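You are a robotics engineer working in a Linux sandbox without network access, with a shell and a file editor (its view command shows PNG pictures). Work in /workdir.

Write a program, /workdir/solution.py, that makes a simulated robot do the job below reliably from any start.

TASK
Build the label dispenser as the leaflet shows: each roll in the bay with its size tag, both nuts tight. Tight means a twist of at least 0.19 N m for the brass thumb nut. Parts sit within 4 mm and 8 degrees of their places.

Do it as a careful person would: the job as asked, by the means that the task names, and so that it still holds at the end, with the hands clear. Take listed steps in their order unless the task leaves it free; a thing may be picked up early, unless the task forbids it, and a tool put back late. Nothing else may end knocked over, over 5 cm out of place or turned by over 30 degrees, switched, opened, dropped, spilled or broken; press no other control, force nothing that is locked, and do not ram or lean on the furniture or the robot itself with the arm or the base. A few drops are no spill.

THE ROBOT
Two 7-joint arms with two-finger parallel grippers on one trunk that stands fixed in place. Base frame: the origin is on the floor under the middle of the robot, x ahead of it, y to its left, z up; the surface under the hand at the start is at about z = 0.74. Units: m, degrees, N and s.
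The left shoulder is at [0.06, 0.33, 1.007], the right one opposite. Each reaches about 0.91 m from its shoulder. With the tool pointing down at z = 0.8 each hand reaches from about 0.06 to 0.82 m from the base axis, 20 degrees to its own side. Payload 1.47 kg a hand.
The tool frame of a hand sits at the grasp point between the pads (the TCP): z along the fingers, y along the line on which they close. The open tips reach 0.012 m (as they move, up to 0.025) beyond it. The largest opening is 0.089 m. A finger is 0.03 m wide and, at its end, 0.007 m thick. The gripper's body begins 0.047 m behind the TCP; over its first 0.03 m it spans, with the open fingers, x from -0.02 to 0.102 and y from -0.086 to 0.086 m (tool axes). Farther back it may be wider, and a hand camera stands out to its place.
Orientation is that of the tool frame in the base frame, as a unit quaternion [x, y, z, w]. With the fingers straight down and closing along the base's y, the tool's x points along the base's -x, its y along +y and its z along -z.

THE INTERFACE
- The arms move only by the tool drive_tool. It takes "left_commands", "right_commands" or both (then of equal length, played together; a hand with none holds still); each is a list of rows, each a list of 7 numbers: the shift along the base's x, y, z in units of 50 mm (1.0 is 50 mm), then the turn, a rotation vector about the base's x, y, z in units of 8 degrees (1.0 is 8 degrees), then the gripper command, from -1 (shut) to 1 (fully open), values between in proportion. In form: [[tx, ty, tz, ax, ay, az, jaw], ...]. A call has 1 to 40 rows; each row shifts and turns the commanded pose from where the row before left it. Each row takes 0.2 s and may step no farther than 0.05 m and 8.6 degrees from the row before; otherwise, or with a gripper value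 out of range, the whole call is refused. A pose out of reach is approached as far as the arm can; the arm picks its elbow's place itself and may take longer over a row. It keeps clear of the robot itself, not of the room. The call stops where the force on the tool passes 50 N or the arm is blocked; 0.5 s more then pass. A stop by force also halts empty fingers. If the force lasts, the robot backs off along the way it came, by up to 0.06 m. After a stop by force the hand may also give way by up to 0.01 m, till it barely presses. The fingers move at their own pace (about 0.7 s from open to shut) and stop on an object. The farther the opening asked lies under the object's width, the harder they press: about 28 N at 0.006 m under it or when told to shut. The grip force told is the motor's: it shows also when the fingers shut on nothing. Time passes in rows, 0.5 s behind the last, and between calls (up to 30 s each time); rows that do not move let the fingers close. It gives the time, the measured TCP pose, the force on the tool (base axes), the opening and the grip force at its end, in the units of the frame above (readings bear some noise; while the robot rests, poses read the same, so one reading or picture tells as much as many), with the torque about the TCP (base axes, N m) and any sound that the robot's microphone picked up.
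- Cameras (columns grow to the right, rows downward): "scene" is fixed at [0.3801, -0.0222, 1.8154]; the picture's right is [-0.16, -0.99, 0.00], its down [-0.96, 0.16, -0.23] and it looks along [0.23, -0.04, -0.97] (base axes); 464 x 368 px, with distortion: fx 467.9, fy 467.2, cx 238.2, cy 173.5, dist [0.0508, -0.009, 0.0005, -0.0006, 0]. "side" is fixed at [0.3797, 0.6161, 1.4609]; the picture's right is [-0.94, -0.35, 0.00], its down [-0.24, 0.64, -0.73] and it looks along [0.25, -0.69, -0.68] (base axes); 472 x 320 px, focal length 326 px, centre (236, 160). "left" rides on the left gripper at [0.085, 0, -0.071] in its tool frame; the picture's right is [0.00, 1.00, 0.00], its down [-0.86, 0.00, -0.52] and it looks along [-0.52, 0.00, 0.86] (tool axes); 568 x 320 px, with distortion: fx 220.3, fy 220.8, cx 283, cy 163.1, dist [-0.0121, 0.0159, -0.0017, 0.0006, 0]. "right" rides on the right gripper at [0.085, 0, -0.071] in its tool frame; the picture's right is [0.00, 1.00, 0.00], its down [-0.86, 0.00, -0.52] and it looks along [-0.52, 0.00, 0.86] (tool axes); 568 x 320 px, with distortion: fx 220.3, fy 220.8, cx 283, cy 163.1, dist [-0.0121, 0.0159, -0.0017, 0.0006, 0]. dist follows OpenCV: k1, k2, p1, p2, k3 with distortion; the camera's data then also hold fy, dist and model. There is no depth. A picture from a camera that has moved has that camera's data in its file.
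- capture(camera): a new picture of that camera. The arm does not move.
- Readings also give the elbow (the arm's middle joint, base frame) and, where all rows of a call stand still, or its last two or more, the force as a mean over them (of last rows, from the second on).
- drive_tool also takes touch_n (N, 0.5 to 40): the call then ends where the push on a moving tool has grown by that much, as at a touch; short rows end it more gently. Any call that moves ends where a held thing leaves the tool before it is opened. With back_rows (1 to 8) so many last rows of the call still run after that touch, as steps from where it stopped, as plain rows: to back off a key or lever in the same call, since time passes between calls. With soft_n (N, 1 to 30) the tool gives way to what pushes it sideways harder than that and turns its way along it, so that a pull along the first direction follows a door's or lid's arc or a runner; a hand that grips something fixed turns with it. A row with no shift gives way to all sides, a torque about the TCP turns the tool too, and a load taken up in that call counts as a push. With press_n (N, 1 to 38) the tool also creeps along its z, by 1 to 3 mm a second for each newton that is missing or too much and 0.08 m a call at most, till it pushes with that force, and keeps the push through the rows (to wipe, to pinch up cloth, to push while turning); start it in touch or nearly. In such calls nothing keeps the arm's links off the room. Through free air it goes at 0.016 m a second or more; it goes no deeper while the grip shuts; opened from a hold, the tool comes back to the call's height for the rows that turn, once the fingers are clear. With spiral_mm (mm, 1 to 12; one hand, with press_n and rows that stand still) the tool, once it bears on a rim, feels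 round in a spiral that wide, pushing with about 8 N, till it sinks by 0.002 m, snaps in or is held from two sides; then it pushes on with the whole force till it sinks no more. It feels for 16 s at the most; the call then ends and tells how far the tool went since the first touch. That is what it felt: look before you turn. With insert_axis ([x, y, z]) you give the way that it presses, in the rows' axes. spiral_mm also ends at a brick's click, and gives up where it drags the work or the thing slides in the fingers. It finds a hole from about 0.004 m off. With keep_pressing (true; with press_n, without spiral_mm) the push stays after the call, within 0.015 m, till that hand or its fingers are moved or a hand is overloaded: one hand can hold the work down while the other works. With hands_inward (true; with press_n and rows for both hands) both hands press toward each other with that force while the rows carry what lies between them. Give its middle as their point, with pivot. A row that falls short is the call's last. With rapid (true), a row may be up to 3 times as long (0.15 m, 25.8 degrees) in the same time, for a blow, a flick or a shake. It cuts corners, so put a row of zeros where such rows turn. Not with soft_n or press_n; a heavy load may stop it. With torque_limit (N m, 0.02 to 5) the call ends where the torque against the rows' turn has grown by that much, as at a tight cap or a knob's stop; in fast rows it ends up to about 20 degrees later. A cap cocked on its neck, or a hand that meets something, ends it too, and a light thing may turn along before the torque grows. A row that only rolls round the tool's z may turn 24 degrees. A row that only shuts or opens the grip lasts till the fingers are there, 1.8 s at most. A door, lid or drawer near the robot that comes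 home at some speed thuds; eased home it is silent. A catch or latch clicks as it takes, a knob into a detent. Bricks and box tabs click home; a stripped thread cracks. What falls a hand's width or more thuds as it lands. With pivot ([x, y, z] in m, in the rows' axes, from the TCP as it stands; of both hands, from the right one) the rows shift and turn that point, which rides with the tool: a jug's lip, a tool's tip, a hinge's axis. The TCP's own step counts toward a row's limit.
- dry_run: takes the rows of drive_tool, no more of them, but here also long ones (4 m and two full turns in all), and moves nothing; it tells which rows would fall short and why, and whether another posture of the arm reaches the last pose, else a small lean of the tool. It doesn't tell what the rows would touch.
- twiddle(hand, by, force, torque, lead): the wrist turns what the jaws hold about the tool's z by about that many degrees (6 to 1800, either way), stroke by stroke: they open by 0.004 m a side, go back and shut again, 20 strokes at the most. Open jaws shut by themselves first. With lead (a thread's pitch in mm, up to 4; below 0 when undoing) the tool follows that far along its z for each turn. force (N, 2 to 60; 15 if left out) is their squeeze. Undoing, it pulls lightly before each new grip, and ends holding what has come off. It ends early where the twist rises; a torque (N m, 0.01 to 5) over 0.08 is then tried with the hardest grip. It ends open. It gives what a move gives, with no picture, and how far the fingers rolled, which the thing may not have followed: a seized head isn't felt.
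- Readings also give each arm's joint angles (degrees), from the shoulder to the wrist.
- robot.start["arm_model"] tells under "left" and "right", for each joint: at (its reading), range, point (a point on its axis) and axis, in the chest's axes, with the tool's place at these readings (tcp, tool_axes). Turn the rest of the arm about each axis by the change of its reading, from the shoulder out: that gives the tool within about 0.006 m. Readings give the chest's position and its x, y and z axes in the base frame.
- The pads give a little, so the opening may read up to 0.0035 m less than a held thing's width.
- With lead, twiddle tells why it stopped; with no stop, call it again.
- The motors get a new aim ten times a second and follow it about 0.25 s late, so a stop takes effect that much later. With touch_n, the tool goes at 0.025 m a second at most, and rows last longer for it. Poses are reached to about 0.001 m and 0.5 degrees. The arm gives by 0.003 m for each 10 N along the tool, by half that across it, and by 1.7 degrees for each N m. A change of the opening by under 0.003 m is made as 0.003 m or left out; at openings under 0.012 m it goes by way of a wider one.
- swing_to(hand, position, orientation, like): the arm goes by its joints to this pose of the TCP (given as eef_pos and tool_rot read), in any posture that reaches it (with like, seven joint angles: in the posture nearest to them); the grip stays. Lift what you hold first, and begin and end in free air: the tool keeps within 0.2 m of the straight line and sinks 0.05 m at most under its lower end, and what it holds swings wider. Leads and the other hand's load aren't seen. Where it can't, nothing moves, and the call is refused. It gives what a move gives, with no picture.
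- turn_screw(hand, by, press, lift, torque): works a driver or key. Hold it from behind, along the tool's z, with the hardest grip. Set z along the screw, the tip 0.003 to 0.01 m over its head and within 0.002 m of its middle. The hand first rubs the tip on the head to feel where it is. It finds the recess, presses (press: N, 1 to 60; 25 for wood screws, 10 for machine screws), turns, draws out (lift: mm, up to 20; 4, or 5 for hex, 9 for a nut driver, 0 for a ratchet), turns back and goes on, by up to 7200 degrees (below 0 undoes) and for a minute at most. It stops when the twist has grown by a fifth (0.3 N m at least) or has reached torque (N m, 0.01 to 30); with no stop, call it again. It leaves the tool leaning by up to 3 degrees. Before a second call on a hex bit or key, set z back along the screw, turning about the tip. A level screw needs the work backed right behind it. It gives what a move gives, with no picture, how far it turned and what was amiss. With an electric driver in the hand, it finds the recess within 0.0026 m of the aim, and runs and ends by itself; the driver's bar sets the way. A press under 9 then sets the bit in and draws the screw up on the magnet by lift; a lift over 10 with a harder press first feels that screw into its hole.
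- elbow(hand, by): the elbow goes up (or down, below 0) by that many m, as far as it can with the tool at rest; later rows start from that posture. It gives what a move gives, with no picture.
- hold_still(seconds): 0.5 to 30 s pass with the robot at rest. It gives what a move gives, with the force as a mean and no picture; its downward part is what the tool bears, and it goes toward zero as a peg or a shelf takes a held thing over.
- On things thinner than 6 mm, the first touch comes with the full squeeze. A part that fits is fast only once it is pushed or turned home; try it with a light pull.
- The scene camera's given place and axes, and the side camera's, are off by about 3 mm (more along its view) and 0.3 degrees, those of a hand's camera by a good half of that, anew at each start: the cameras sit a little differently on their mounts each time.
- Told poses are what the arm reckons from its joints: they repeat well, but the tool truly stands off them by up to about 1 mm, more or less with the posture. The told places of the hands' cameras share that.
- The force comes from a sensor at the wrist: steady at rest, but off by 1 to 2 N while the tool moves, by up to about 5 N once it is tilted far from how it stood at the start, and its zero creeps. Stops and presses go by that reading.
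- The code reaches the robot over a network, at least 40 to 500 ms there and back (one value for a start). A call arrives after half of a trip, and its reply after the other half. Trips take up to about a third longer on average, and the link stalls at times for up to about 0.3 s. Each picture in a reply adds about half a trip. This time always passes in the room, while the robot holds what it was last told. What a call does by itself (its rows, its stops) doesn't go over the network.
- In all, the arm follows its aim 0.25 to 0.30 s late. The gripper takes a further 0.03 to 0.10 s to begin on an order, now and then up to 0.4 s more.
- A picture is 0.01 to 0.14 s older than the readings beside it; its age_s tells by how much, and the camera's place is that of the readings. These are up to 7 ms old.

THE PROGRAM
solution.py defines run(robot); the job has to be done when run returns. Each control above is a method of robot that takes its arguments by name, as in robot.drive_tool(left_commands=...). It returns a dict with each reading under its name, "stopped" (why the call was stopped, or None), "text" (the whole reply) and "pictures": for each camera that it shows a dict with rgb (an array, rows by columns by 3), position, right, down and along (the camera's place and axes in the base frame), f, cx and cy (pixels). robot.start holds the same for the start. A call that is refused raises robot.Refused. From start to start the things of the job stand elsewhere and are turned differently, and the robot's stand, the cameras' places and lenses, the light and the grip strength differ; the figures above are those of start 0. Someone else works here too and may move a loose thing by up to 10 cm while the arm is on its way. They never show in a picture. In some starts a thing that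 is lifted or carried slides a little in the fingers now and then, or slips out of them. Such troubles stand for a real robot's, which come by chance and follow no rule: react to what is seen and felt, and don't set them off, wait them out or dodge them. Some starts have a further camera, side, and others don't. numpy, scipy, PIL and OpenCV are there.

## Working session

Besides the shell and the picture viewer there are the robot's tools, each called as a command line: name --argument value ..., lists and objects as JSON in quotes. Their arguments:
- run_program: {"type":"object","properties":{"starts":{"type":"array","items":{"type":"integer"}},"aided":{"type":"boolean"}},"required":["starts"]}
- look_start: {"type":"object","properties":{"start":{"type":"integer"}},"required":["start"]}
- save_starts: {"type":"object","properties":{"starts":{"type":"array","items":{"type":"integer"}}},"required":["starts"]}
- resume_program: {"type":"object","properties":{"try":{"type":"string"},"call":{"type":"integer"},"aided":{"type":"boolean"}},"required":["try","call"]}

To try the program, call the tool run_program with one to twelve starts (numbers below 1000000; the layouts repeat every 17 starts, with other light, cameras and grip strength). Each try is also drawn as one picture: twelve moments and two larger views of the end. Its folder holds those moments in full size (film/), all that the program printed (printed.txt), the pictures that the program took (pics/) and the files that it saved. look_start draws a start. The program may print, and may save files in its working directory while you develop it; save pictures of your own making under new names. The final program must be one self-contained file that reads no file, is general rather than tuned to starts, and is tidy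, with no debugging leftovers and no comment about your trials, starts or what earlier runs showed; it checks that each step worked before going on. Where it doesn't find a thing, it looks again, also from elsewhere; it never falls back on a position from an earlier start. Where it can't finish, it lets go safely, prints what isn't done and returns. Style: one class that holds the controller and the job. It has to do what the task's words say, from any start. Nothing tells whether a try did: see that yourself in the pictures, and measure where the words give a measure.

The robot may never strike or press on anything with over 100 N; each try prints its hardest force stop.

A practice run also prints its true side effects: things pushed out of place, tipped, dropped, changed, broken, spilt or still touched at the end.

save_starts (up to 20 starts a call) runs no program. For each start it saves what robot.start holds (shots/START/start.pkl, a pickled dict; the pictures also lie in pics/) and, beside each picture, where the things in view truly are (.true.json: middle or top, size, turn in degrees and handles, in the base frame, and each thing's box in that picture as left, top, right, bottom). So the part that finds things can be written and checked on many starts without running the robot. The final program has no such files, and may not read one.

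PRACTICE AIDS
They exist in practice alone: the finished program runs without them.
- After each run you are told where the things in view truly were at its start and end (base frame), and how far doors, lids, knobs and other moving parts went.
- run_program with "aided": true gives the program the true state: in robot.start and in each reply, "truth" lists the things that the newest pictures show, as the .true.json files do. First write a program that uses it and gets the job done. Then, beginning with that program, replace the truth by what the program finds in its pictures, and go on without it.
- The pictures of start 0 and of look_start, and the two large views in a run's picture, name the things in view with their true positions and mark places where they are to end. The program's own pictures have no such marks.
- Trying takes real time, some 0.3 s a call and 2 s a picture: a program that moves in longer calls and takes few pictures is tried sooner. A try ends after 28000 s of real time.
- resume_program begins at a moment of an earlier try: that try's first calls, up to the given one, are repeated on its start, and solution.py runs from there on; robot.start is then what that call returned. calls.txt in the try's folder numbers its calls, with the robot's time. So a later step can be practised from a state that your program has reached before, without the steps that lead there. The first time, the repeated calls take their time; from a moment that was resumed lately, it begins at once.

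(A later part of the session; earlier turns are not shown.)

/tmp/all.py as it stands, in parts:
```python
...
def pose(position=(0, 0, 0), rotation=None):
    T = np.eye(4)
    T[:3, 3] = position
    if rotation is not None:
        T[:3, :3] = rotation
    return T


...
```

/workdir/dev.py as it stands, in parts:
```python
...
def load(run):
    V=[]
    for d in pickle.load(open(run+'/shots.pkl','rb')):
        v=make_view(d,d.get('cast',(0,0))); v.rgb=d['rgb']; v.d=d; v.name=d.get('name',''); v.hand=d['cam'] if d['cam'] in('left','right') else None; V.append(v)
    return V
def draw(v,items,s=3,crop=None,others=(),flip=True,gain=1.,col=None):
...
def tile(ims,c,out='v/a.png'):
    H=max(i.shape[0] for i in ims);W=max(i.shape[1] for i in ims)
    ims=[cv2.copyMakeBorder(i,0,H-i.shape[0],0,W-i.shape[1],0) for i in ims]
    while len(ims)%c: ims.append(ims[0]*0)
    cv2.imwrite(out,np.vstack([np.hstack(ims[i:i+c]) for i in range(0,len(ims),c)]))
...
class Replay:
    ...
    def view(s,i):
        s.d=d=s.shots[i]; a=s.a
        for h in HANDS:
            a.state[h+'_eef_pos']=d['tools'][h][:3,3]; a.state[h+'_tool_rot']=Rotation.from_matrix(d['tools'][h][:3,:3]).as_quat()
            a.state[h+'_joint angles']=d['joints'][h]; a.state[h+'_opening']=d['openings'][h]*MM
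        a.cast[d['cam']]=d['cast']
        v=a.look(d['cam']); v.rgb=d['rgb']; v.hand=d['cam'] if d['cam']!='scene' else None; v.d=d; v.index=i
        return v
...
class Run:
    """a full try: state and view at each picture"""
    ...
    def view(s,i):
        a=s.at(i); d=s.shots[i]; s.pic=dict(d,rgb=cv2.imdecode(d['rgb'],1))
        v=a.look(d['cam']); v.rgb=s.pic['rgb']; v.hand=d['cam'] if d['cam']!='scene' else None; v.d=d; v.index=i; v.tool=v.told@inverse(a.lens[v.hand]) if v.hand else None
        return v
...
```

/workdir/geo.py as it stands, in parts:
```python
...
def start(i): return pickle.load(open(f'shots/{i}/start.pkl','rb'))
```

```bash
cd /workdir && grep -A60 "===== 9 " runs/022_start137/log.txt | cut -c1-220 | head -90
```

```text
c372  p90  t 618 cpu 100 ===== 9 nut
c379  p92  t 630 cpu 104   locate nut e0.74 c0.96 s1.1 [447.2 174.2 758.1] axis [-0.6  0.5 10. ] moved 1.7
c379  p92  t 630 cpu 106   plan nut left 0.2 w26 o38 back0 tilt 0/0 at [ 0.  0. -2.]
c382  p93  t 640 cpu 106   sight e0.78 c0.98 s0.5 [ 0.1  0.6 -0.2] mm [0. 0. 0.] deg
c386  p93  t 650 cpu 106   clasped w25.7 off -0.0
c398  p95  t 671 cpu 107   hold 1.7 e0.87 c0.77 s0.7 [-1.3  0.8 -0.8] mm [ 0. -0.  0.] deg
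c402  p95  t 677 cpu 107    short 9.8 F [0.1 0.  1. ]
c405  p97  t 678 cpu 107   hold 0.8 e0.88 c0.86 s0.6 [-0.4  0.5 -0.5] mm [ 0. -0. -0.] deg
c413  p97  t 689 cpu 107    short 8.1 F [0.4 0.3 0.2]
c416  p99  t 690 cpu 108   hold 2.2 e0.86 c0.85 s0.6 [-0.  -0.3  0.8] mm [ 2.5  4.2 -0. ] deg
c421  p101 t 694 cpu 108   hold 0.6 e0.83 c0.85 s0.6 [ 0.4 -0.1  0.4] mm [ 0. -0. -0.] deg
c428  p101 t 704 cpu 108    short 1.9 F [1.6 2.4 3.4]
c432  p103 t 707 cpu 109   sits True e0.81 c0.75 s1.1 [ 0.2 -0.  -0. ] mm [ 2.9 -0.7 -0. ] deg
c441  p103 t 723 cpu 109      stop twiddle right None z68.3 F [-0.3 -0.3 -0.1] T [0.05, -0.05, 0.01] w39.4
c441  p103 t 723 cpu 109          ['fingers rolled: 1050.0']
c442  p103 t 786 cpu 109      stop twiddle right None z66.4 F [-0.1 -0.1  0. ] T [0.02, -0.02, 0.03] w37.8
c442  p103 t 786 cpu 109          ['fingers rolled: 900.0']
c443  p103 t 846 cpu 109      stop twiddle right the twist at the wrist rose to the torque asked for z65.9 F [-0.4  0.   0. ] T [0.01, -0.07, 0.02] w37.8
c443  p103 t 846 cpu 109          ['fingers rolled: 227.0']
c446  p103 t 883 cpu 109      stop drive_tool right stopped in row 3 (right hand): the torque grew by the amount asked; th z65.8 F [ 0.4 -1.2  0.1] T [-0.02, -0.07, 0.02] w25.0
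c454  p105 t 894 cpu 109   sits True e0.77 c0.79 s1.1 [-0.1  0.2  1.1] mm [ 1.5 -1.8 -0. ] deg
c454  p105 t 894 cpu 109 ===== 10 nut
c462  p107 t 907 cpu 112   locate nut e0.74 c0.96 s1.0 [695.5 267.9 757.8] axis [-0.7  0.5 10. ] moved 2.6
c462  p107 t 907 cpu 116   plan nut left 2.2 w26 o38 back0 tilt 30/30 at [-7.  0.  2.]
c466  p108 t 922 cpu 116   sight e0.77 c0.95 s0.4 [-0.1  0.1 -0.1] mm [0. 0. 0.] deg
c469  p108 t 932 cpu 116    short 1.1 F [0.8 0.9 1.7]
c470  p108 t 933 cpu 116   clasped w25.0 off -0.7
c479  p110 t 951 cpu 117   hold 1.1 e0.76 c0.93 s0.8 [-0.4  0.3  0.9] mm [ 0. -0. -0.] deg
c487  p110 t 962 cpu 117    short 2.1 F [0.9 1.2 1.7]
c491  p112 t 966 cpu 117   sits True e0.84 c0.93 s1.1 [-0.1  0.5  0.2] mm [ 1.   0.1 -0. ] deg
c499  p112 t 982 cpu 117      stop twiddle right None z64.9 F [-0.4 -0.1 -0.1] T [0.02, -0.09, 0.03] w37.8
c499  p112 t 982 cpu 117          ['fingers rolled: 1080.0']
c500  p112 t1044 cpu 117      stop twiddle right None z59.8 F [-0.3 -0.1 -0.1] T [0.02, -0.07, 0.03] w37.8
c500  p112 t1044 cpu 117          ['fingers rolled: 910.0']
c507  p112 t1118 cpu 117      stop swing_to right stopped (right hand): the force on the tool passed its limit at 110 N  z34.0 F [ 0.3 -0.9  4. ] T [-0.03, -0.13, 0.01] w38.6
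c514  p114 t1130 cpu 118   sits True e0.83 c0.93 s1.1 [ 2.4 -1.1  1.6] mm [-2.9 -1.3 -0. ] deg
c514  p114 t1130 cpu 118   SETBACK <run_path>.Setback: the nut is not tight yet | e0.83 c0.93 s1.1
c520  p114 t1141 cpu 118      stop twiddle right the twist at the wrist rose to the torque asked for z65.3 F [-0.3 -0.2 -0.1] T [0.04, -0.06, 0.04] w39.4
c520  p114 t1141 cpu 118          ['fingers rolled: 158.0']
c523  p114 t1161 cpu 118      stop drive_tool right stopped in row 3 (right hand): the torque grew by the amount asked; th z65.6 F [ 0.5 -0.4  0.1] T [-0.01, -0.07, 0.08] w25.0
c530  p116 t1174 cpu 118   sits True e0.73 c0.73 s1.1 [ 2.3 -0.7  1.4] mm [-0.5 -1.9 -0. ] deg
c530  p116 t1174 cpu 118 ===== 11 XL tag
c536  p118 t1183 cpu 119   locate XL tag e0.80 c0.93 s0.8 [485.5 177.9 765.2] axis [-0.1  0.  10. ] moved 0.5
c536  p118 t1183 cpu 119   plan XL tag right 0.6 w3 o15 back0 tilt 0/0 at [0. 0. 0.]
c541  p119 t1193 cpu 120   sight e0.87 c0.92 s0.5 [ 0.5 -0.  -0.1] mm [-0.  -0.  -0.2] deg
c547  p119 t1204 cpu 120   clasped w2.7 off 0.3
c557  p121 t1223 cpu 120   hold 0.7 e0.83 c0.61 s0.4 [-0.1  0.3  0.7] mm [ 0. -0. -0.] deg
c567  p123 t1236 cpu 121   sits True e0.90 c0.91 s1.1 [0.1 0.6 0. ] mm [-0.   0.7 -0.2] deg
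c567  p123 t1236 cpu 121 ===== 12 L tag
c573  p125 t1245 cpu 121   locate L tag e0.78 c0.92 s0.8 [484.5  50.7 766. ] axis [ 0.  -0.2 10. ] moved 2.1
c573  p125 t1245 cpu 121   plan L tag right 0.4 w3 o15 back0 tilt 0/0 at [0. 0. 0.]
c578  p126 t1254 cpu 122   sight e0.88 c0.90 s0.6 [ 1.5 -0.4 -0.3] mm [-0.  -0.   0.1] deg
c584  p126 t1267 cpu 122   clasped w2.7 off -0.1
c593  p128 t1283 cpu 122   hold 3.0 e0.82 c0.85 s0.5 [-0.9 -1.  -2.7] mm [-0.   0.   0.1] deg
c598  p130 t1287 cpu 122   hold 0.6 e0.89 c0.81 s0.5 [-0.2 -0.6  0.1] mm [-0. -0.  0.] deg
c606  p130 t1297 cpu 122    short 7.2 F [-0.6  0.1  0.6]
c609  p132 t1298 cpu 123   hold 0.5 e0.87 c0.81 s0.5 [ 0.3 -0.1  0.3] mm [-0.  -0.2 -0.2] deg
c613  p132 t1304 cpu 123    short 7.8 F [-0.5 -0.2  0.9]
c616  p134 t1306 cpu 123   hold 0.3 e0.87 c0.90 s0.5 [ 0.3  0.1 -0. ] mm [ 0. -0.  0.] deg
c626  p136 t1318 cpu 123   sits True e0.86 c0.93 s1.2 [ 0.2 -0.4  0.1] mm [0.8 0.  0.1] deg
c626  p136 t1318 cpu 123 ===== 13 M tag
```

```bash
cd /workdir && sed -n '495,512p' runs/022_start137/calls.txt | cut -c1-420; echo; sed -n '414,430p' runs/022_start106/calls.txt | cut -c1-420; grep -c REFUSED runs/022_start1{37,06}/log.txt; python - <<'E'
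import pickle,numpy as np
s=pickle.load(open('runs/022_start137/start.pkl','rb'))
print(s['arm_model']['right']['range'])
sh=pickle.load(open('runs/022_start137/shots.pkl','rb'))
for i in (110,111,112,113): print(i,sh[i]['snap']['call'],sh[i]['joints'])
E
```

```text
495 974.6 s drive_tool
496 975.7 s drive_tool
497 980.8 s drive_tool
498 982.3 s drive_tool
499 1044.0 s twiddle
500 1104.5 s twiddle
501 1105.6 s drive_tool
502 1106.7 s drive_tool
503 1112.4 s drive_tool
504 1113.7 s drive_tool
505 1116.2 s drive_tool
506 1117.5 s drive_tool
507 1119.0 s swing_to
508 1121.4 s drive_tool
509 1123.3 s swing_to
510 1125.9 s swing_to
511 1127.2 s drive_tool
512 1127.4 s capture

414 624.9 s drive_tool
415 630.0 s drive_tool
416 631.4 s drive_tool
417 694.4 s twiddle
418 754.1 s twiddle
419 755.1 s drive_tool
420 756.4 s drive_tool
421 763.0 s drive_tool
422 764.9 s drive_tool
423 767.5 s drive_tool
424 768.6 s drive_tool
425 770.0 s swing_to
426 771.5 s drive_tool
427 772.5 s drive_tool
428 774.0 s swing_to
429 775.5 s swing_to
430 776.7 s drive_tool
runs/022_start137/log.txt:0
runs/022_start106/log.txt:0
[[-175.0, 175.0], [-116.0, 118.0], [-175.0, 175.0], [-3.0, 181.0], [-175.0, 175.0], [-95.0, 178.0], [-175.0, 175.0]]
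110 490 {'left': array([ 48.2,  54.5,   2.4,  65.1,  19.1,  34.9, -39.2]), 'right': array([-28.7,  35. ,  -0.9,  79.4,  33.8,  96.6,  45.1])}
111 491 {'left': array([ 48.2,  54.5,   2.4,  65.1,  19.1,  34.9, -39.2]), 'right': array([-28.7,  35. ,  -0.9,  79.4,  33.8,  96.6,  45.1])}
112 512 {'left': array([-32.6, -20.8,  -1.9, 133.6,  -0.7,  67.2, -94.1]), 'right': array([  4.8,   8.6,  -1.1, 131.9,  18.6,  28.6, 128.2])}
113 514 {'left': array([-32.6, -20.8,  -1.9, 133.6,  -0.7,  67.2, -94.1]), 'right': array([  2. ,  17.8,  -0.5, 113.6,  11.7,  60.3,  34.7])}
```

```bash
cd /workdir && grep -B14 -A14 "SETBACK" runs/022_start111/log.txt | cut -c1-200
```

```text
c151  p42  t 270 cpu  90   sits True e0.78 c0.65 s5.5 [ 0.7  0.1 -0.3] mm [ 0.  -0.  -0.1] deg
c151  p42  t 270 cpu  90 ===== 3 roller
c157  p44  t 279 cpu  90   locate roller e0.78 c0.55 s6.9 [ 610.1 -494.1  763.1] axis [-10.   0.  -0.] moved 2.4
c157  p44  t 279 cpu  90   plan roller right 0.5 w16 o28 back0 tilt 0/0 at [7. 0. 0.]
c160  p45  t 283 cpu  91   sight e0.83 c0.60 s2.7 [ 0.  -0.8  0.2] mm [0.  0.  0.1] deg
c166  p45  t 296 cpu  91   clasped w15.7 off -0.1
c177  p47  t 314 cpu  92   hold 1.6 e0.83 c0.73 s4.6 [-0.7  0.9  1. ] mm [ 0.   0.  -0.1] deg
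c185  p47  t 326 cpu  92    short 1.7 F [-0.4 -0.5  2. ]
c189  p49  t 330 cpu  92   sits True e0.77 c0.68 s5.6 [ 0.1  0.1 -0.2] mm [-0.1  0.  -0. ] deg
c189  p49  t 330 cpu  92 ===== 4 divider
c194  p51  t 337 cpu  92   locate divider e0.89 c0.92 s1.2 [ 685.2 -299.5  774.5] axis [ 0.  0. 10.] moved 0.8
c194  p51  t 337 cpu  93   plan divider right 0.5 w4 o16 back0 tilt 0/0 at [0. 0. 7.]
c197  p52  t 340 cpu  93   sight e0.93 c0.76 s0.3 [-0.  0.  0.] mm [-0.  0.  0.] deg
c201  p52  t 346 cpu  93   clasped w4.0 off -0.4
c202  p52  t 348 cpu  93   SETBACK <run_path>.Setback: the divider has slipped out of the fingers | e0.93 c0.76 s0.3
c204  p52  t 352 cpu  93 ===== 4 divider
c210  p54  t 358 cpu  93   locate divider e0.63 c0.67 s1.0 [ 685.7 -299.6  764.1] axis [ 0.1 -0.2 10. ] moved 1.9
c210  p54  t 358 cpu  95   search divider 2 e0.88 c0.87 s1.1 [ 685.9 -299.8  774.5] [ 0.   0.1 10. ]
c210  p54  t 358 cpu  95   plan divider right 0.5 w4 o16 back0 tilt 0/0 at [0. 0. 7.]
c213  p55  t 364 cpu  95   sight e0.96 c0.95 s0.5 [-0.1  1.3  0. ] mm [ 0. -0.  0.] deg
c219  p55  t 374 cpu  95   clasped w4.0 off -0.5
c224  p55  t 382 cpu  96   NO WATCHER
c225  p56  t 382 cpu  96   hold 0.2 e0.93 c0.54 s0.2 [-0.1 -0.   0.1] mm [ 0. -0. -0.] deg
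c231  p56  t 391 cpu  96    short 2.2 F [0.1 0.1 3.2]
c234  p57  t 395 cpu  96   sits False e0.98 c0.82 s0.5 [0.5 0.  0.7] mm [-0.2  0.1  0.1] deg
c244  p59  t 410 cpu  97   locate divider e0.95 c0.71 s1.0 [683.6 -32.2 774.7] axis [-0.  0. 10.] moved 0.7
c244  p59  t 410 cpu  98   search divider 2 e0.95 c0.73 s1.0 [683.6 -32.2 774.7] [ 0. -0. 10.]
c244  p59  t 410 cpu  98   sits True e0.95 c0.73 s1.0 [0.2 0.1 0.3] mm [-0.1 -0.   0.2] deg
c244  p59  t 410 cpu  98 ===== 5 divider
--
c469  p103 t 933 cpu 153   hold 0.5 e0.72 c0.79 s0.8 [-0.2 -0.2  0.4] mm [ 0. -0.  0.] deg
c475  p103 t 941 cpu 153    short 9.7 F [-0.9  0.4  0.4]
c478  p105 t 942 cpu 153   hold 0.5 e0.74 c0.75 s0.8 [ 0.2 -0.4  0.1] mm [ 0. -0.  0.] deg
c486  p105 t 952 cpu 154    short 1.6 F [-1.1  0.2  3.9]
c490  p107 t 956 cpu 154   sits True e0.78 c0.71 s1.2 [-0.4  0.1  0.4] mm [ 1.7 -1.5 -0. ] deg
c499  p107 t 972 cpu 154      stop twiddle right None z65.8 F [ 0.  -0.2  0.5] T [0.04, -0.03, 0.03] w38.9
c499  p107 t 972 cpu 154          ['fingers rolled: 1080.0']
c500  p107 t1036 cpu 154      stop twiddle right None z64.6 F [ 0.1 -0.1  0.8] T [0.04, 0.0, 0.03] w38.9
c500  p107 t1036 cpu 154          ['fingers rolled: 900.0']
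c501  p107 t1096 cpu 154      stop twiddle right None z63.9 F [ 0.2 -0.1  1.2] T [0.02, -0.01, 0.04] w39.2
c501  p107 t1096 cpu 154          ['fingers rolled: 900.0']
c502  p107 t1159 cpu 154      stop twiddle right the twist at the wrist rose to the torque asked for z63.7 F [ 0.5 -0.5  1.4] T [0.07, 0.04, 0.04] w38.3
c502  p107 t1159 cpu 154          ['fingers rolled: 362.0']
c512  p109 t1223 cpu 155   sits True e0.73 c0.82 s1.1 [-0.1 -0.   0.2] mm [-0.5 -2.2  0. ] deg
c512  p109 t1223 cpu 155   SETBACK <run_path>.Setback: the nut is not tight yet | e0.73 c0.82 s1.1
c517  p109 t1232 cpu 155    short 1.5 F [ 0.7 -0.5  1.6]
c518  p109 t1232 cpu 155      stop twiddle right the twist at the wrist rose to the torque asked for z63.5 F [ 0.5 -0.6  1.3] T [0.09, 0.06, 0.03] w38.3
c518  p109 t1232 cpu 155          ['fingers rolled: 542.0']
c521  p109 t1285 cpu 155      stop drive_tool right stopped in row 2 (right hand): the torque grew by the amount asked; th z63.5 F [ 0.5 -0.7  1.2] T [0.1, 0.05, -0.01] w24.8
c528  p111 t1295 cpu 155   sits True e0.70 c0.84 s1.1 [0.2 0.1 0.5] mm [-1.  -1.8  0. ] deg
c528  p111 t1295 cpu 155 ===== 11 XL tag
c532  p113 t1303 cpu 156   locate XL tag e0.74 c0.77 s1.0 [534.9 227.2 762.7] axis [-0.1  0.2 10. ] moved 2.1
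c532  p113 t1303 cpu 156   plan XL tag right 1.5 w3 o15 back0 tilt 14/14 at [-1.  0.  4.]
c537  p114 t1314 cpu 157   sight e0.94 c0.92 s0.4 [0.6 0.4 0.6] mm [0.  0.  0.4] deg
c541  p114 t1323 cpu 157   clasped w3.2 off 0.2
c550  p116 t1340 cpu 157   hold 0.2 e0.96 c0.69 s0.6 [-0.   0.1 -0.2] mm [-0.  0. -0.] deg
c554  p116 t1346 cpu 157    short 1.4 F [ 0.  -0.8  4.3]
c558  p118 t1349 cpu 157   sits True e0.93 c0.90 s1.1 [-0.2  0.1 -0.2] mm [0.3 0.6 0.6] deg
c558  p118 t1349 cpu 157 ===== 12 L tag
--
c703  p148 t1586 cpu 170   plan L roll right 0.9 w72 o84 back0 tilt 14/14 at [ 9.  0. -2.]
c708  p149 t1596 cpu 171   sight e0.76 c0.50 s0.7 [0.4 0.1 0.1] mm [0.  0.  0.2] deg
c714  p149 t1608 cpu 171   clasped w71.6 off 0.3
c723  p151 t1624 cpu 171   hold 1.0 e0.86 c0.85 s1.4 [-0.1  0.8 -0.6] mm [-0.  0. -0.] deg
c729  p151 t1634 cpu 171    short 1.4 F [-0.9 -0.9  3.3]
c733  p153 t1637 cpu 171   sits True e0.81 c0.92 s1.2 [ 0.2 -0.5 -0.1] mm [-0.7  0.  -0.1] deg
c733  p153 t1637 cpu 171 ===== 17 M roll
c739  p155 t1644 cpu 172   locate M roll e0.73 c0.50 s1.4 [725.  140.5 786.1] axis [ 0.  10.  -0.1] moved 150.2
c739  p155 t1644 cpu 174   search M roll 2 e0.74 c0.50 s1.4 [726.4 140.3 784.6] [-1.5  9.9 -0.1]
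c739  p155 t1644 cpu 174   plan M roll left 1.5 w76 o88 back0 tilt 0/14 at [-9.  0. -0.]
c742  p156 t1649 cpu 175   sight e0.65 c0.74 s0.8 [-1.6 -0.4  1.7] mm [ 0.  -0.   0.7] deg
c746  p156 t1659 cpu 175   clasped w75.6 off -0.1
c751  p156 t1666 cpu 175    REFUSED swing_to it found no way there; nothing moved [0.6811730058341148, -0.0659682858083249, 0.902296962920462] [34.84485108056538, 50.521436172707695, 0.0, 56.797543065
c753  p156 t1675 cpu 175    short 12.2 F [ 0.1 -0.4 -0.7]
c755  p156 t1678 cpu 175   SETBACK <run_path>.Setback: there is no free way for the left hand | e0.65 c0.74 s0.8
c756  p156 t1680 cpu 175 ===== 17 M roll
c764  p158 t1688 cpu 175   locate M roll e0.69 c0.50 s1.4 [724.8 139.3 786.3] axis [  0.1 -10.   -0.1] moved 150.2
c764  p158 t1688 cpu 177   search M roll 2 e0.69 c0.50 s1.4 [724.8 139.2 786.2] [-4.9 -8.7  0.1]
c764  p158 t1688 cpu 178   plan M roll left 3.5 w76 o88 back0 tilt 0/14 at [9. 0. 0.]
c768  p159 t1696 cpu 179   sight e0.67 c0.67 s0.8 [ 0.1 -0.  -0.1] mm [ 0.   0.  -0.1] deg
c772  p159 t1708 cpu 179   clasped w75.6 off -0.8
c775  p159 t1712 cpu 179    REFUSED swing_to it found no way there; nothing moved [0.6810354740509438, -0.06602262150488779, 0.9028715122348656] [34.86972108290838, 50.516849712683545, 0.0, 56.7211578
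c777  p159 t1721 cpu 179    short 12.5 F [-0.2 -0.7 -0.5]
c779  p159 t1724 cpu 179   SETBACK <run_path>.Setback: there is no free way for the left hand | e0.67 c0.67 s0.8
c780  p159 t1726 cpu 179 ===== 17 M roll
c788  p161 t1734 cpu 179   locate M roll e0.74 c0.50 s1.4 [728.  139.2 784.1] axis [  0.1 -10.    0.1] moved 153.0
c788  p161 t1734 cpu 182   search M roll 2 e0.73 c0.50 s1.4 [728.  139.2 784.1] [ 5.3 -8.5  0.1]
c788  p161 t1734 cpu 185   plan M roll left 0.7 w76 o88 back0 tilt 0/0 at [9. 0. 0.] ASIDE [494. 288. 785.]
c793  p162 t1749 cpu 185   sight e0.50 c0.82 s0.8 [0.5 0.1 0.1] mm [-0. -0. -0.] deg
c798  p162 t1761 cpu 185    short 1.1 F [-0.3 -0.5 -0.2]
c799  p162 t1762 cpu 185   clasped w75.6 off -1.1
c804  p162 t1776 cpu 186    short 10.4 F [ 0.  -0.4  0.2]
c814  p164 t1787 cpu 186   locate M roll e0.73 c0.50 s1.4 [494.5 289.8 785.2] axis [ -0.  -10.   -0.1] moved 2.7
c814  p164 t1787 cpu 188   search M roll 2 e0.73 c0.50 s1.4 [494.5 289.8 785.3] [ 4.8 -8.8  0.1]
c814  p164 t1787 cpu 188   plan M roll right 2.6 w76 o88 back0 tilt 30/33 at [ 8.  0. -4.]
c820  p165 t1800 cpu 188   sight e0.74 c0.50 s0.7 [ 0.7  0.1 -0.6] mm [-0.   0.  -0.2] deg
c825  p165 t1811 cpu 189   clasped w75.6 off 0.1
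c834  p167 t1828 cpu 189   hold 0.8 e0.68 c0.85 s1.3 [-0.2  0.3  0.5] mm [0.  0.  0.1] deg
c845  p169 t1841 cpu 189   sits True e0.89 c0.87 s1.2 [ 0.1 -1.3 -0.5] mm [-1.2  0.   0.2] deg
c845  p169 t1841 cpu 189 ===== 18 S roll
c850  p171 t1847 cpu 190   locate S roll e0.73 c0.50 s1.4 [620.8 250.  779.2] axis [  0.1 -10.    0.1] moved 2.0
c850  p171 t1847 cpu 190   plan S roll left 0.9 w64 o76 back0 tilt 15/14 at [-9.  0.  2.]
c853  p172 t1854 cpu 190   sight e0.76 c0.64 s0.8 [-0.3  0.1  0.1] mm [0.  0.  0.2] deg
c859  p172 t1866 cpu 190   clasped w63.5 off -0.2
c865  p172 t1876 cpu 190      stop swing_to left stopped (left hand): the held thing left the tool; the commanded pose  z203.4 F [ 3.1 -2.9  0.9] T [0.43, 0.54, -0.14] w0.0
c865  p172 t1877 cpu 190   SETBACK <run_path>.Setback: stopped (left hand): the held thing left the tool; the commanded pose is now the measured one | e0.76 c0.64 s0.8
c866  p172 t1879 cpu 190 ===== 18 S roll
c872  p174 t1886 cpu 191   locate S roll e0.48 c0.50 s1.1 [684.6  97.2 766.1] axis [-1.  10.   0.1] moved 137.1
c872  p174 t1886 cpu 193   search S roll 2 e0.71 c0.50 s1.4 [666.7  92.3 780.5] [-1.1  9.9 -0. ]
c872  p174 t1886 cpu 194   plan S roll left 0.8 w64 o76 back0 tilt 14/14 at [-9.  0.  2.]
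c876  p175 t1895 cpu 194   sight e0.78 c0.56 s0.7 [-0.2 -0.1 -0. ] mm [-0. -0. -0.] deg
c882  p175 t1907 cpu 194   clasped w64.1 off -1.0
c892  p177 t1925 cpu 194   hold 1.2 e0.77 c0.58 s1.4 [ 0.3  0.3 -1. ] mm [-0.   0.  -0.1] deg
c898  p177 t1934 cpu 194    short 1.0 F [ 1.3 -0.9 -0.6]
c902  p179 t1938 cpu 195   sits False e0.88 c0.12 s0.7 [-0.3 -0.2 -0.5] mm [ 0.2 -0.   0.1] deg
c908  p181 t1947 cpu 195   locate S roll e0.83 c0.50 s1.1 [682.3   0.8 800. ] axis [ 0.  10.   0.2] moved 136.3
c908  p181 t1947 cpu 198   search S roll 2 e0.83 c0.50 s1.1 [682.3   0.9 800. ] [-0.9 10.  -0.2]
c908  p181 t1947 cpu 198   sits True e0.83 c0.50 s1.1 [-0.4 -0.3 -0. ] mm [ 0.9 -0.  -0.3] deg
c924  p187 t1971 cpu 199   sits True e0.81 c0.89 s2.6 [-0.   0.2  0.5] mm [-0.2  0.   0.4] deg
c924  p187 t1971 cpu 199   sits True e0.83 c0.97 s2.8 [-0.4  0.5  0.2] mm [0.3 1.4 0.8] deg
```

```bash
cd /workdir && grep -B8 -A14 "SETBACK" runs/022_start138/log.txt | cut -c1-200; grep -h "twiddle\|rolled" runs/022_start1{13,09,38}/log.txt | cut -c1-130
```

```text
c616  p137 t1207 cpu 140    short 3.0 F [-3.9  1.5  6.1]
c620  p139 t1211 cpu 140   sits True e0.81 c0.86 s1.1 [-0.2  0.1  0.6] mm [0.2 0.6 0.2] deg
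c620  p139 t1211 cpu 140 ===== 14 S tag
c626  p141 t1218 cpu 141   locate S tag e0.80 c0.90 s1.1 [533.4 213.  764.2] axis [1.1 0.2 9.9] moved 2.7
c626  p141 t1218 cpu 141   plan S tag left 0.5 w3 o15 back0 tilt 6/0 at [0. 0. 0.]
c629  p142 t1223 cpu 141   sight e0.85 c0.76 s0.6 [0.2 0.  0.1] mm [ 1.2 -6.5 -0.3] deg
c635  p142 t1234 cpu 141   clasped w2.9 off -0.2
c637  p142 t1236 cpu 141      stop drive_tool left stopped in row 4 (left hand): the held thing left the tool; the comman z158.4 F [-0.2  0.  -0.2] T [0.02, -0.05, 0.01] w0.0
c637  p142 t1237 cpu 141   SETBACK <run_path>.Setback: stopped in row 4 (left hand): the held thing left the tool; the commanded pose is now the measured one | e0.85 c0.76 s0.6
c638  p142 t1238 cpu 141 ===== 14 S tag
c644  p144 t1244 cpu 142   locate S tag e0.86 c0.91 s0.9 [533.5 210.5 763.9] axis [ 0.1 -0.  10. ] moved 2.6
c644  p144 t1244 cpu 142   plan S tag left 0.4 w3 o15 back0 tilt 0/0 at [0. 0. 0.]
c648  p145 t1250 cpu 143   sight e0.96 c0.74 s0.6 [-0.2 -0.1  0. ] mm [-0.  -0.  -0.4] deg
c652  p145 t1258 cpu 143   clasped w2.9 off -0.5
c657  p145 t1270 cpu 143    short 1.3 F [ 0.4 -0.3  0.4]
c662  p147 t1276 cpu 143   hold 1.4 e0.83 c0.41 s0.4 [ 0.1 -0.7  1.2] mm [0. 0. 0.] deg
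c668  p147 t1284 cpu 143    short 3.5 F [ 0.3 -0.2  0.9]
c672  p149 t1288 cpu 144   sits True e0.93 c0.69 s1.1 [-0.1 -0.1  1.1] mm [1.1 0.1 0.2] deg
c672  p149 t1288 cpu 144 ===== 15 XL roll
c678  p151 t1296 cpu 144   locate XL roll e0.78 c0.82 s1.5 [724.7 300.2 781.8] axis [  0.  -10.   -0.2] moved 1.1
c678  p151 t1296 cpu 145   plan XL roll left 1.8 w68 o80 back0 tilt 14/21 at [9. 0. 2.]
c682  p152 t1302 cpu 145   sight e0.80 c0.50 s0.7 [-0.1 -0.  -0. ] mm [ 0.   0.  -0.1] deg
c688  p152 t1313 cpu 145   clasped w67.5 off 0.0
--
c782  p168 t1451 cpu 151   locate M roll e0.80 c0.50 s0.7 [683.  -17.3 808.8] axis [  0. -10.  -0.] moved 0.9
c782  p168 t1451 cpu 153   search M roll 2 e0.79 c0.50 s0.7 [683.  -17.4 808.8] [-0.4 10.   0. ]
c782  p168 t1451 cpu 153   sits True e0.80 c0.50 s0.7 [-0.2  0.1  0.1] mm [ 0.4 -0.   0.4] deg
c782  p168 t1451 cpu 153 ===== 18 S roll
c789  p170 t1461 cpu 154   locate S roll e0.74 c0.50 s1.4 [619.9 300.1 779.1] axis [  0.1 -10.   -0.1] moved 3.1
c789  p170 t1461 cpu 154   plan S roll left 0.6 w64 o76 back0 tilt 0/0 at [-9.  0. -0.]
c793  p171 t1466 cpu 155   sight e0.78 c0.77 s0.8 [-0.3  0.1  0.2] mm [ 0.   0.  -0.1] deg
c799  p171 t1479 cpu 155   clasped w63.6 off -0.5
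c800  p171 t1482 cpu 155   SETBACK <run_path>.Setback: the S roll has slipped out of the fingers | e0.78 c0.77 s0.8
c802  p171 t1485 cpu 155 ===== 18 S roll
c808  p173 t1490 cpu 155   locate S roll e0.61 c0.50 s1.5 [619.4 305.4 765. ] axis [ 0. 10. -0.] moved 140.2
c808  p173 t1490 cpu 157   search S roll 2 e0.75 c0.50 s1.4 [619.2 302.9 779.3] [ 0.9 10.  -0.1]
c808  p173 t1490 cpu 157   plan S roll left 0.6 w64 o76 back0 tilt 0/0 at [9. 0. 0.]
c813  p174 t1498 cpu 157   sight e0.83 c0.86 s0.8 [-0.5 -0.1  0.2] mm [-0.  -0.  -0.4] deg
c819  p174 t1508 cpu 157   clasped w63.6 off -0.7
c830  p176 t1527 cpu 158   hold 0.3 e0.77 c0.75 s1.1 [ 0.1 -0.1 -0.3] mm [-0.  -0.  -0.1] deg
c834  p176 t1534 cpu 158    short 1.5 F [-0.7  0.4  1.9]
c838  p178 t1538 cpu 158   sits True e0.89 c0.50 s0.5 [-0.2 -2.4  0.8] mm [-2.7  0.   0.2] deg
c856  p184 t1566 cpu 160   sits True e0.78 c0.94 s2.7 [0.3 0.5 0.2] mm [-0.5 -0.4  0.3] deg
c856  p184 t1566 cpu 160   sits True e0.77 c0.93 s3.0 [0.3 0.8 0.3] mm [ 0.4 -1.   0.4] deg
c856  p184 t1566 cpu 160   sits True e0.80 c0.97 s3.1 [0.4 1.  0.6] mm [ 0.5 -1.2  0.4] deg
c856  p184 t1566 cpu 161   sits True e0.79 c0.79 s2.2 [-0.1  0.6  0.6] mm [ 0.5  0.6 -0. ] deg
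c856  p184 t1566 cpu 161   sits True e0.79 c0.85 s2.0 [ 0.4 -0.4  0.2] mm [-1.1  0.  -1.3] deg
c414  p95  t 621 cpu 116      stop twiddle left None z68.1 F [-0.2 -0.4  0.4] T [0.07, -0.04, 0.0] w38.0
c414  p95  t 621 cpu 116          ['fingers rolled: 1080.0']
c415  p95  t 683 cpu 116      stop twiddle left the twist at the wrist rose to the torque asked for z66.4 F [0.1 0.  0.4] T [0.0, 
c415  p95  t 683 cpu 116          ['fingers rolled: 1054.0']
c475  p106 t 858 cpu 123      stop twiddle right None z64.9 F [ 0.6 -0.2 -0.4] T [0.02, 0.09, 0.01] w38.4
c475  p106 t 858 cpu 123          ['fingers rolled: 1070.0']
c476  p106 t 921 cpu 123      stop twiddle right None z62.2 F [ 0.2 -0.2 -0.3] T [0.03, 0.02, 0.02] w38.0
c476  p106 t 921 cpu 123          ['fingers rolled: 900.0']
c477  p106 t 982 cpu 123      stop twiddle right the twist at the wrist rose to the torque asked for z61.4 F [ 0.4 -0.1 -0.4] T [0
c477  p106 t 982 cpu 123          ['fingers rolled: 183.0']
c402  p93  t 742 cpu 112      stop twiddle left None z64.7 F [-0.4  0.2 -0.2] T [-0.05, -0.05, 0.01] w38.9
c402  p93  t 742 cpu 112          ['fingers rolled: 1080.0']
c403  p93  t 805 cpu 112      stop twiddle left None z62.6 F [-0.8 -0.3  0. ] T [0.04, -0.1, 0.0] w38.9
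c403  p93  t 805 cpu 112          ['fingers rolled: 930.0']
c404  p93  t 864 cpu 112      stop twiddle left the twist at the wrist rose to the torque asked for z62.3 F [-0.1  0.   0. ] T [-0
c404  p93  t 864 cpu 112          ['fingers rolled: 153.0']
c457  p104 t 990 cpu 118      stop twiddle right None z67.0 F [ 0.3 -0.2 -0.2] T [0.0, 0.04, -0.01] w38.9
c457  p104 t 990 cpu 118          ['fingers rolled: 1070.0']
c458  p104 t1052 cpu 118      stop twiddle right None z64.9 F [ 0.3 -0.4 -0.4] T [0.03, 0.03, -0.02] w39.2
c458  p104 t1052 cpu 118          ['fingers rolled: 900.0']
c459  p104 t1113 cpu 118      stop twiddle right the twist at the wrist rose to the torque asked for z64.4 F [ 0.3 -0.2 -0.5] T [0
c459  p104 t1113 cpu 118          ['fingers rolled: 227.0']
c433  p101 t 649 cpu 126      stop twiddle left None z65.1 F [0.7 0.2 0.4] T [-0.02, 0.09, 0.0] w39.2
c433  p101 t 649 cpu 126          ['fingers rolled: 1080.0']
c434  p101 t 710 cpu 126      stop twiddle left None z63.9 F [0.3 0.  0.5] T [-0.01, 0.04, 0.0] w38.1
c434  p101 t 710 cpu 126          ['fingers rolled: 930.0']
c435  p101 t 770 cpu 126      stop twiddle left the twist at the wrist rose to the torque asked for z63.5 F [-0.3  0.   0. ] T [0.
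c435  p101 t 770 cpu 126          ['fingers rolled: 154.0']
c494  p110 t 884 cpu 133      stop twiddle right None z64.3 F [-0.4 -0.4  0. ] T [0.08, -0.06, 0.03] w39.2
c494  p110 t 884 cpu 133          ['fingers rolled: 1080.0']
c495  p110 t 946 cpu 133      stop twiddle right None z62.9 F [-0.4 -0.4 -0.2] T [0.07, -0.06, 0.02] w38.7
c495  p110 t 946 cpu 133          ['fingers rolled: 900.0']
c496  p110 t1005 cpu 133      stop twiddle right the twist at the wrist rose to the torque asked for z62.5 F [-0.6 -0.6 -0.1] T [0
c496  p110 t1005 cpu 133          ['fingers rolled: 172.0']
```

```bash
cd /workdir && cat dev.py && grep -h -A3 "===== 1[5-8]" runs/022_start137/log.txt | cut -c1-170; grep -n "min(colours)\|colour=" src_bak020/e_search.py
```

```text
import pickle,glob,sys
open('/tmp/all.py','w').write(''.join(open(_f).read() for _f in sorted(glob.glob('/workdir/src/[a-y]_*.py')))); exec(compile(open('/tmp/all.py').read(),'/tmp/all.py','exec'))
np.set_printoptions(suppress=True,precision=2,linewidth=200)
def load(run):
    V=[]
    for d in pickle.load(open(run+'/shots.pkl','rb')):
        v=make_view(d,d.get('cast',(0,0))); v.rgb=d['rgb']; v.d=d; v.name=d.get('name',''); v.hand=d['cam'] if d['cam'] in('left','right') else None; V.append(v)
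    return V
def draw(v,items,s=3,crop=None,others=(),flip=True,gain=1.,col=None):
    im=np.clip(v.rgb*gain,0,255).astype(np.uint8)[:,:,::-1]
    im=cv2.resize(np.ascontiguousarray(im),None,fx=s,fy=s,interpolation=cv2.INTER_CUBIC); allp=[]
    for k,(m,T) in enumerate(items):
        p,t=visible_edges(v,m,T,others)
        if not len(p): continue
        uv=project(v,apply(inverse(v.pose)@T,p)); allp.append(uv)
        for u in (uv+.5)*s-.5: cv2.circle(im,(int(u[0]*16),int(u[1]*16)),14,col or [(0,255,0),(255,0,255),(0,255,255),(255,255,0)][k%4],-1,cv2.LINE_AA,4)
    if crop is not None:
        if isinstance(crop,tuple) and len(crop)==3:
            c=project(v,apply(inverse(v.pose),crop[0])); w,h=crop[1:]
            x0=int(np.clip(c[0]-w/2,0,v.size[0]-w)); y0=int(np.clip(c[1]-h/2,0,v.size[1]-h)); crop=(x0,y0,x0+w,y0+h)
        im=im[int(crop[1]*s):int(crop[3]*s),int(crop[0]*s):int(crop[2]*s)]
    return np.ascontiguousarray(im[::-1,::-1]) if flip and v.hand else im
def tile(ims,c,out='v/a.png'):
    H=max(i.shape[0] for i in ims);W=max(i.shape[1] for i in ims)
    ims=[cv2.copyMakeBorder(i,0,H-i.shape[0],0,W-i.shape[1],0) for i in ims]
    while len(ims)%c: ims.append(ims[0]*0)
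    cv2.imwrite(out,np.vstack([np.hstack(ims[i:i+c]) for i in range(0,len(ims),c)]))
def rect(v,o,a,b,ra,rb,s=6,gain=1.,g=10):
    """plane rectification: o origin (m), axes a (right), b (up), ranges in mm, s px/mm, with grid ticks"""
    A,B=np.meshgrid(np.arange(ra[0],ra[1],1/s),np.arange(rb[1],rb[0],-1/s))
    P=np.array(o)+(A[...,None]*a+B[...,None]*b)*MM
    uv=project(v,apply(inverse(v.pose),P)).astype(np.float32)
    im=np.clip(cv2.remap(v.rgb,uv,None,cv2.INTER_CUBIC)*gain,0,255).astype(np.uint8)[:,:,::-1].copy()
    for i in range(-(-ra[0]//g)*g,ra[1],g):
        cv2.putText(im,str(i),(int((i-ra[0])*s),10),0,.35,(0,255,0))
        for j in range(-(-rb[0]//g)*g,rb[1],g):
            cv2.drawMarker(im,(int((i-ra[0])*s),int((rb[1]-j)*s)),(0,255,0),0,5)
    for j in range(-(-rb[0]//g)*g,rb[1],g): cv2.putText(im,str(j),(0,int((rb[1]-j)*s)),0,.35,(0,255,0))
    return im
import time
class Replay:
    """feeds saved shots to an Assembler"""
    def __init__(s,run,start=None):
        s.shots=pickle.load(open(run+'/shots.pkl','rb'))
        try: s.start=pickle.load(open(run+'/start.pkl','rb'))
        except FileNotFoundError: s.start=pickle.load(open('shots/%s/start.pkl'%run.split('start')[-1],'rb'))
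        s.a=Assembler(s)
    def capture(s,camera): return {'pictures':{camera:s.d}}
    def view(s,i):
        s.d=d=s.shots[i]; a=s.a
        for h in HANDS:
            a.state[h+'_eef_pos']=d['tools'][h][:3,3]; a.state[h+'_tool_rot']=Rotation.from_matrix(d['tools'][h][:3,:3]).as_quat()
            a.state[h+'_joint angles']=d['joints'][h]; a.state[h+'_opening']=d['openings'][h]*MM
        a.cast[d['cam']]=d['cast']
        v=a.look(d['cam']); v.rgb=d['rgb']; v.hand=d['cam'] if d['cam']!='scene' else None; v.d=d; v.index=i
        return v
LAY={0:(.65,-.1),1:(.6,-.15),2:(.65,-.05),3:(.5,-.05),4:(.6,0),5:(.5,0),6:(.55,0),7:(.6,0),8:(.55,-.1),9:(.65,-.1),10:(.5,0),11:(.6,0),12:(.65,0),13:(.5,0),14:(.55,0),15:(.5,-.1),16:(.6,0)}
def true_base(s): return pose([*LAY[s%17],.74])
import json
NAME={'notched cheek':'cheek','roll divider':'divider','bed roller':'roller','peel bar':'silver strip','brake bar':'red strip','brass thumb nut':'nut'}
for _a,_b in(('small','S'),('medium','M'),('large','L'),('extra large','XL')): NAME[_a+' size roll']=_b+' roll'; NAME[_a+' size tag']=_b+' tag'
def truth(s):
    out=[]
    for f in glob.glob('shots/%d/pics/*.true.json'%(s%17))+glob.glob('shots/%d/pics/*.true.json'%(s%17+17)):
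        d=json.load(open(f)); d=d if isinstance(d,list) else d.get('things',d)
        for t in d:
            if t['name'] in NAME and not any(o['name']==t['name'] and np.linalg.norm(np.subtract(o['centre'],t['centre']))<.005 for o in out): out.append(t)
    return out
def survey_views(run):
    R=Replay(run); st=pickle.load(open(run+'/state.pkl','rb')); a=R.a
    a.mount.update(st['mount']); a.base.pose=st['base']; a.table=st['base'][2,3]
    return a,[R.view(i) for i in range(len(R.shots))]
def tpose(t):
    n=NAME[t['name']]; y=t['yaw']
    R=turn(Z,y+90) if n in('cheek','divider') else turn(Z,y+90)@turn(X,90) if 'roll ' in n+' ' else turn(Z,y+90)@turn(X,90) if n=='roller' else turn(Z,y)
    return n,pose(t['centre'],R)
class Run:
    """a full try: state and view at each picture"""
    def __init__(s,run):
        if not run.startswith('runs'): run=glob.glob('runs/%s*'%run)[0]
        s.shots=pickle.load(open(run+'/shots.pkl','rb')); s.start=pickle.load(open(run+'/start.pkl','rb')); s.snaps=pickle.load(open(run+'/snaps.pkl','rb'))
        s.n=int(run.split('start')[-1]); s.a=Assembler(s); s.final=s.snaps[-1]
    def capture(s,camera): return {'pictures':{camera:s.pic}}
    def at(s,i):
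        d=s.shots[i]; a=s.a; n=d['snap']
        for h in HANDS:
            a.state[h+'_eef_pos']=d['tools'][h][:3,3]; a.state[h+'_tool_rot']=Rotation.from_matrix(d['tools'][h][:3,:3]).as_quat()
            a.state[h+'_joint angles']=d['joints'][h]; a.state[h+'_opening']=d['openings'][h]*MM
        m=n if n["base"] is not None and (i>6 or n["call"]>100) else s.final
        a.base.pose=m['base']; a.table=m['table']; a.mount=dict(m['mount']); a.drift.update(m.get('drift',{})); a.cast=dict(s.final['cast']); a.jaw=dict(n['jaw'])
        for h in HANDS: a.misreadings[h]=[-a.drift[h]]
        for p,x in zip(a.parts,n['parts']): p.pose,p.hold,p.done=x; p.seen=p.pose; p.width=p.kind.width
        a.held={h:None if k is None else a.parts[k] for h,k in n['held'].items()}
        return a
    def view(s,i):
        a=s.at(i); d=s.shots[i]; s.pic=dict(d,rgb=cv2.imdecode(d['rgb'],1))
        v=a.look(d['cam']); v.rgb=s.pic['rgb']; v.hand=d['cam'] if d['cam']!='scene' else None; v.d=d; v.index=i; v.tool=v.told@inverse(a.lens[v.hand]) if v.hand else None
        return v
def G(A,B):
    e=gap(A,B); return '%s mm %s deg'%(e[:3]*1000,e[3:]/DEG)
def F(f): return 'e%.2f c%.2f s%.1f'%(f.edges,f.colour,f.seen)
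c697  p152 t1431 cpu 127 ===== 15 XL roll
c703  p154 t1438 cpu 128   locate XL roll e0.73 c0.74 s1.5 [672.  201.8 783.8] axis [  0.1 -10.   -0.2] moved 4.1
c703  p154 t1438 cpu 130   plan XL roll left 3.7 w68 o80 back0 tilt 44/45 at [6. 0. 6.]
c707  p155 t1446 cpu 130   sight e0.78 c0.49 s0.4 [ 0.4  0.1 -0.2] mm [-0.  -0.   0.1] deg
--
c731  p159 t1490 cpu 131 ===== 16 L roll
c738  p161 t1500 cpu 132   locate L roll e0.60 c0.50 s1.1 [567.5  93.6 785.5] axis [-0.4 10.   0.3] moved 147.2
c738  p161 t1500 cpu 134   search L roll 2 e0.69 c0.50 s1.1 [567.3  94.9 784.9] [-4.2 -9.   0.9]
c738  p161 t1500 cpu 135   plan L roll right 0.8 w72 o84 back0 tilt 5/0 at [-9.  0. -0.]
--
c772  p168 t1557 cpu 137 ===== 17 M roll
c776  p170 t1564 cpu 137   locate M roll e0.76 c0.50 s0.8 [672.3  91.2 787.3] axis [-0.1 10.  -0. ] moved 152.1
c776  p170 t1564 cpu 139   search M roll 2 e0.77 c0.50 s0.8 [672.3  91.1 787.4] [-0.9 10.   0.1]
c776  p170 t1564 cpu 140   plan M roll left 0.9 w76 o88 back0 tilt 15/14 at [-9.  0.  2.]
--
c814  p177 t1634 cpu 144 ===== 18 S roll
c821  p179 t1646 cpu 145   locate S roll e0.72 c0.50 s1.1 [568.4 202.3 780. ] axis [ -0.  -10.   -0.1] moved 3.5
c821  p179 t1646 cpu 145   plan S roll left 0.6 w64 o76 back0 tilt 0/0 at [9. 0. 0.]
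c825  p180 t1652 cpu 145   sight e0.74 c0.67 s0.8 [-1.5 -0.1  0.7] mm [ 0.  -0.   0.2] deg
163:    return Record(pose=T, edges=edges, colour=min(colours), seen=count / len(kind.model.points), quality=edges * min(colours))
```

```bash
cd /workdir && export OMP_NUM_THREADS=1 OPENBLAS_NUM_THREADS=1 && cat > t54.py <<'E'
from dev import *
R=Run('022_start137'); ims=[]
for i in (159,160,168,169):
    v=R.view(i); a=R.a; p=a.parts[16 if i<165 else 17]
    ims.append(draw(v,[],3,crop=(p.pose[:3,3],200,160)))
n=len(R.shots)
for i in (n-1,n-4):
    v=R.view(i); a=R.a
    ims.append(draw(v,[],2,crop=(a.parts[16].pose[:3,3],300,240)))
tile(ims,3)
E
python t54.py; python - <<'E'
import json,glob
d=json.load(open(glob.glob('/workdir/shots/11/pics/*scene*.true.json')[0]))
d=d if isinstance(d,list) else d.get('things',d)
for t in d:
    if 'size roll' in t['name']: print(t)
E
```

```text
{'name': 'small size roll', 'centre': [0.57, 0.35, 0.78], 'size': [0.058, 0.064, 0.064], 'yaw': -90.0, 'tilt': 0, 'foot_top_z': [0.748, 0.812], 'box': [311, 113, 340, 142]}
{'name': 'medium size roll', 'centre': [0.694, 0.436, 0.783], 'size': [0.058, 0.076, 0.076], 'yaw': 83.0, 'tilt': 12, 'foot_top_z': [0.739, 0.827], 'box': [358, 127, 392, 159]}
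{'name': 'large size roll', 'centre': [0.57, 0.24, 0.784], 'size': [0.058, 0.072, 0.072], 'yaw': -90.0, 'tilt': 0, 'foot_top_z': [0.748, 0.82], 'box': [281, 134, 311, 165]}
{'name': 'extra large size roll', 'centre': [0.675, 0.35, 0.782], 'size': [0.058, 0.068, 0.068], 'yaw': -90.0, 'tilt': 0, 'foot_top_z': [0.748, 0.816], 'box': [332, 140, 364, 170]}
```

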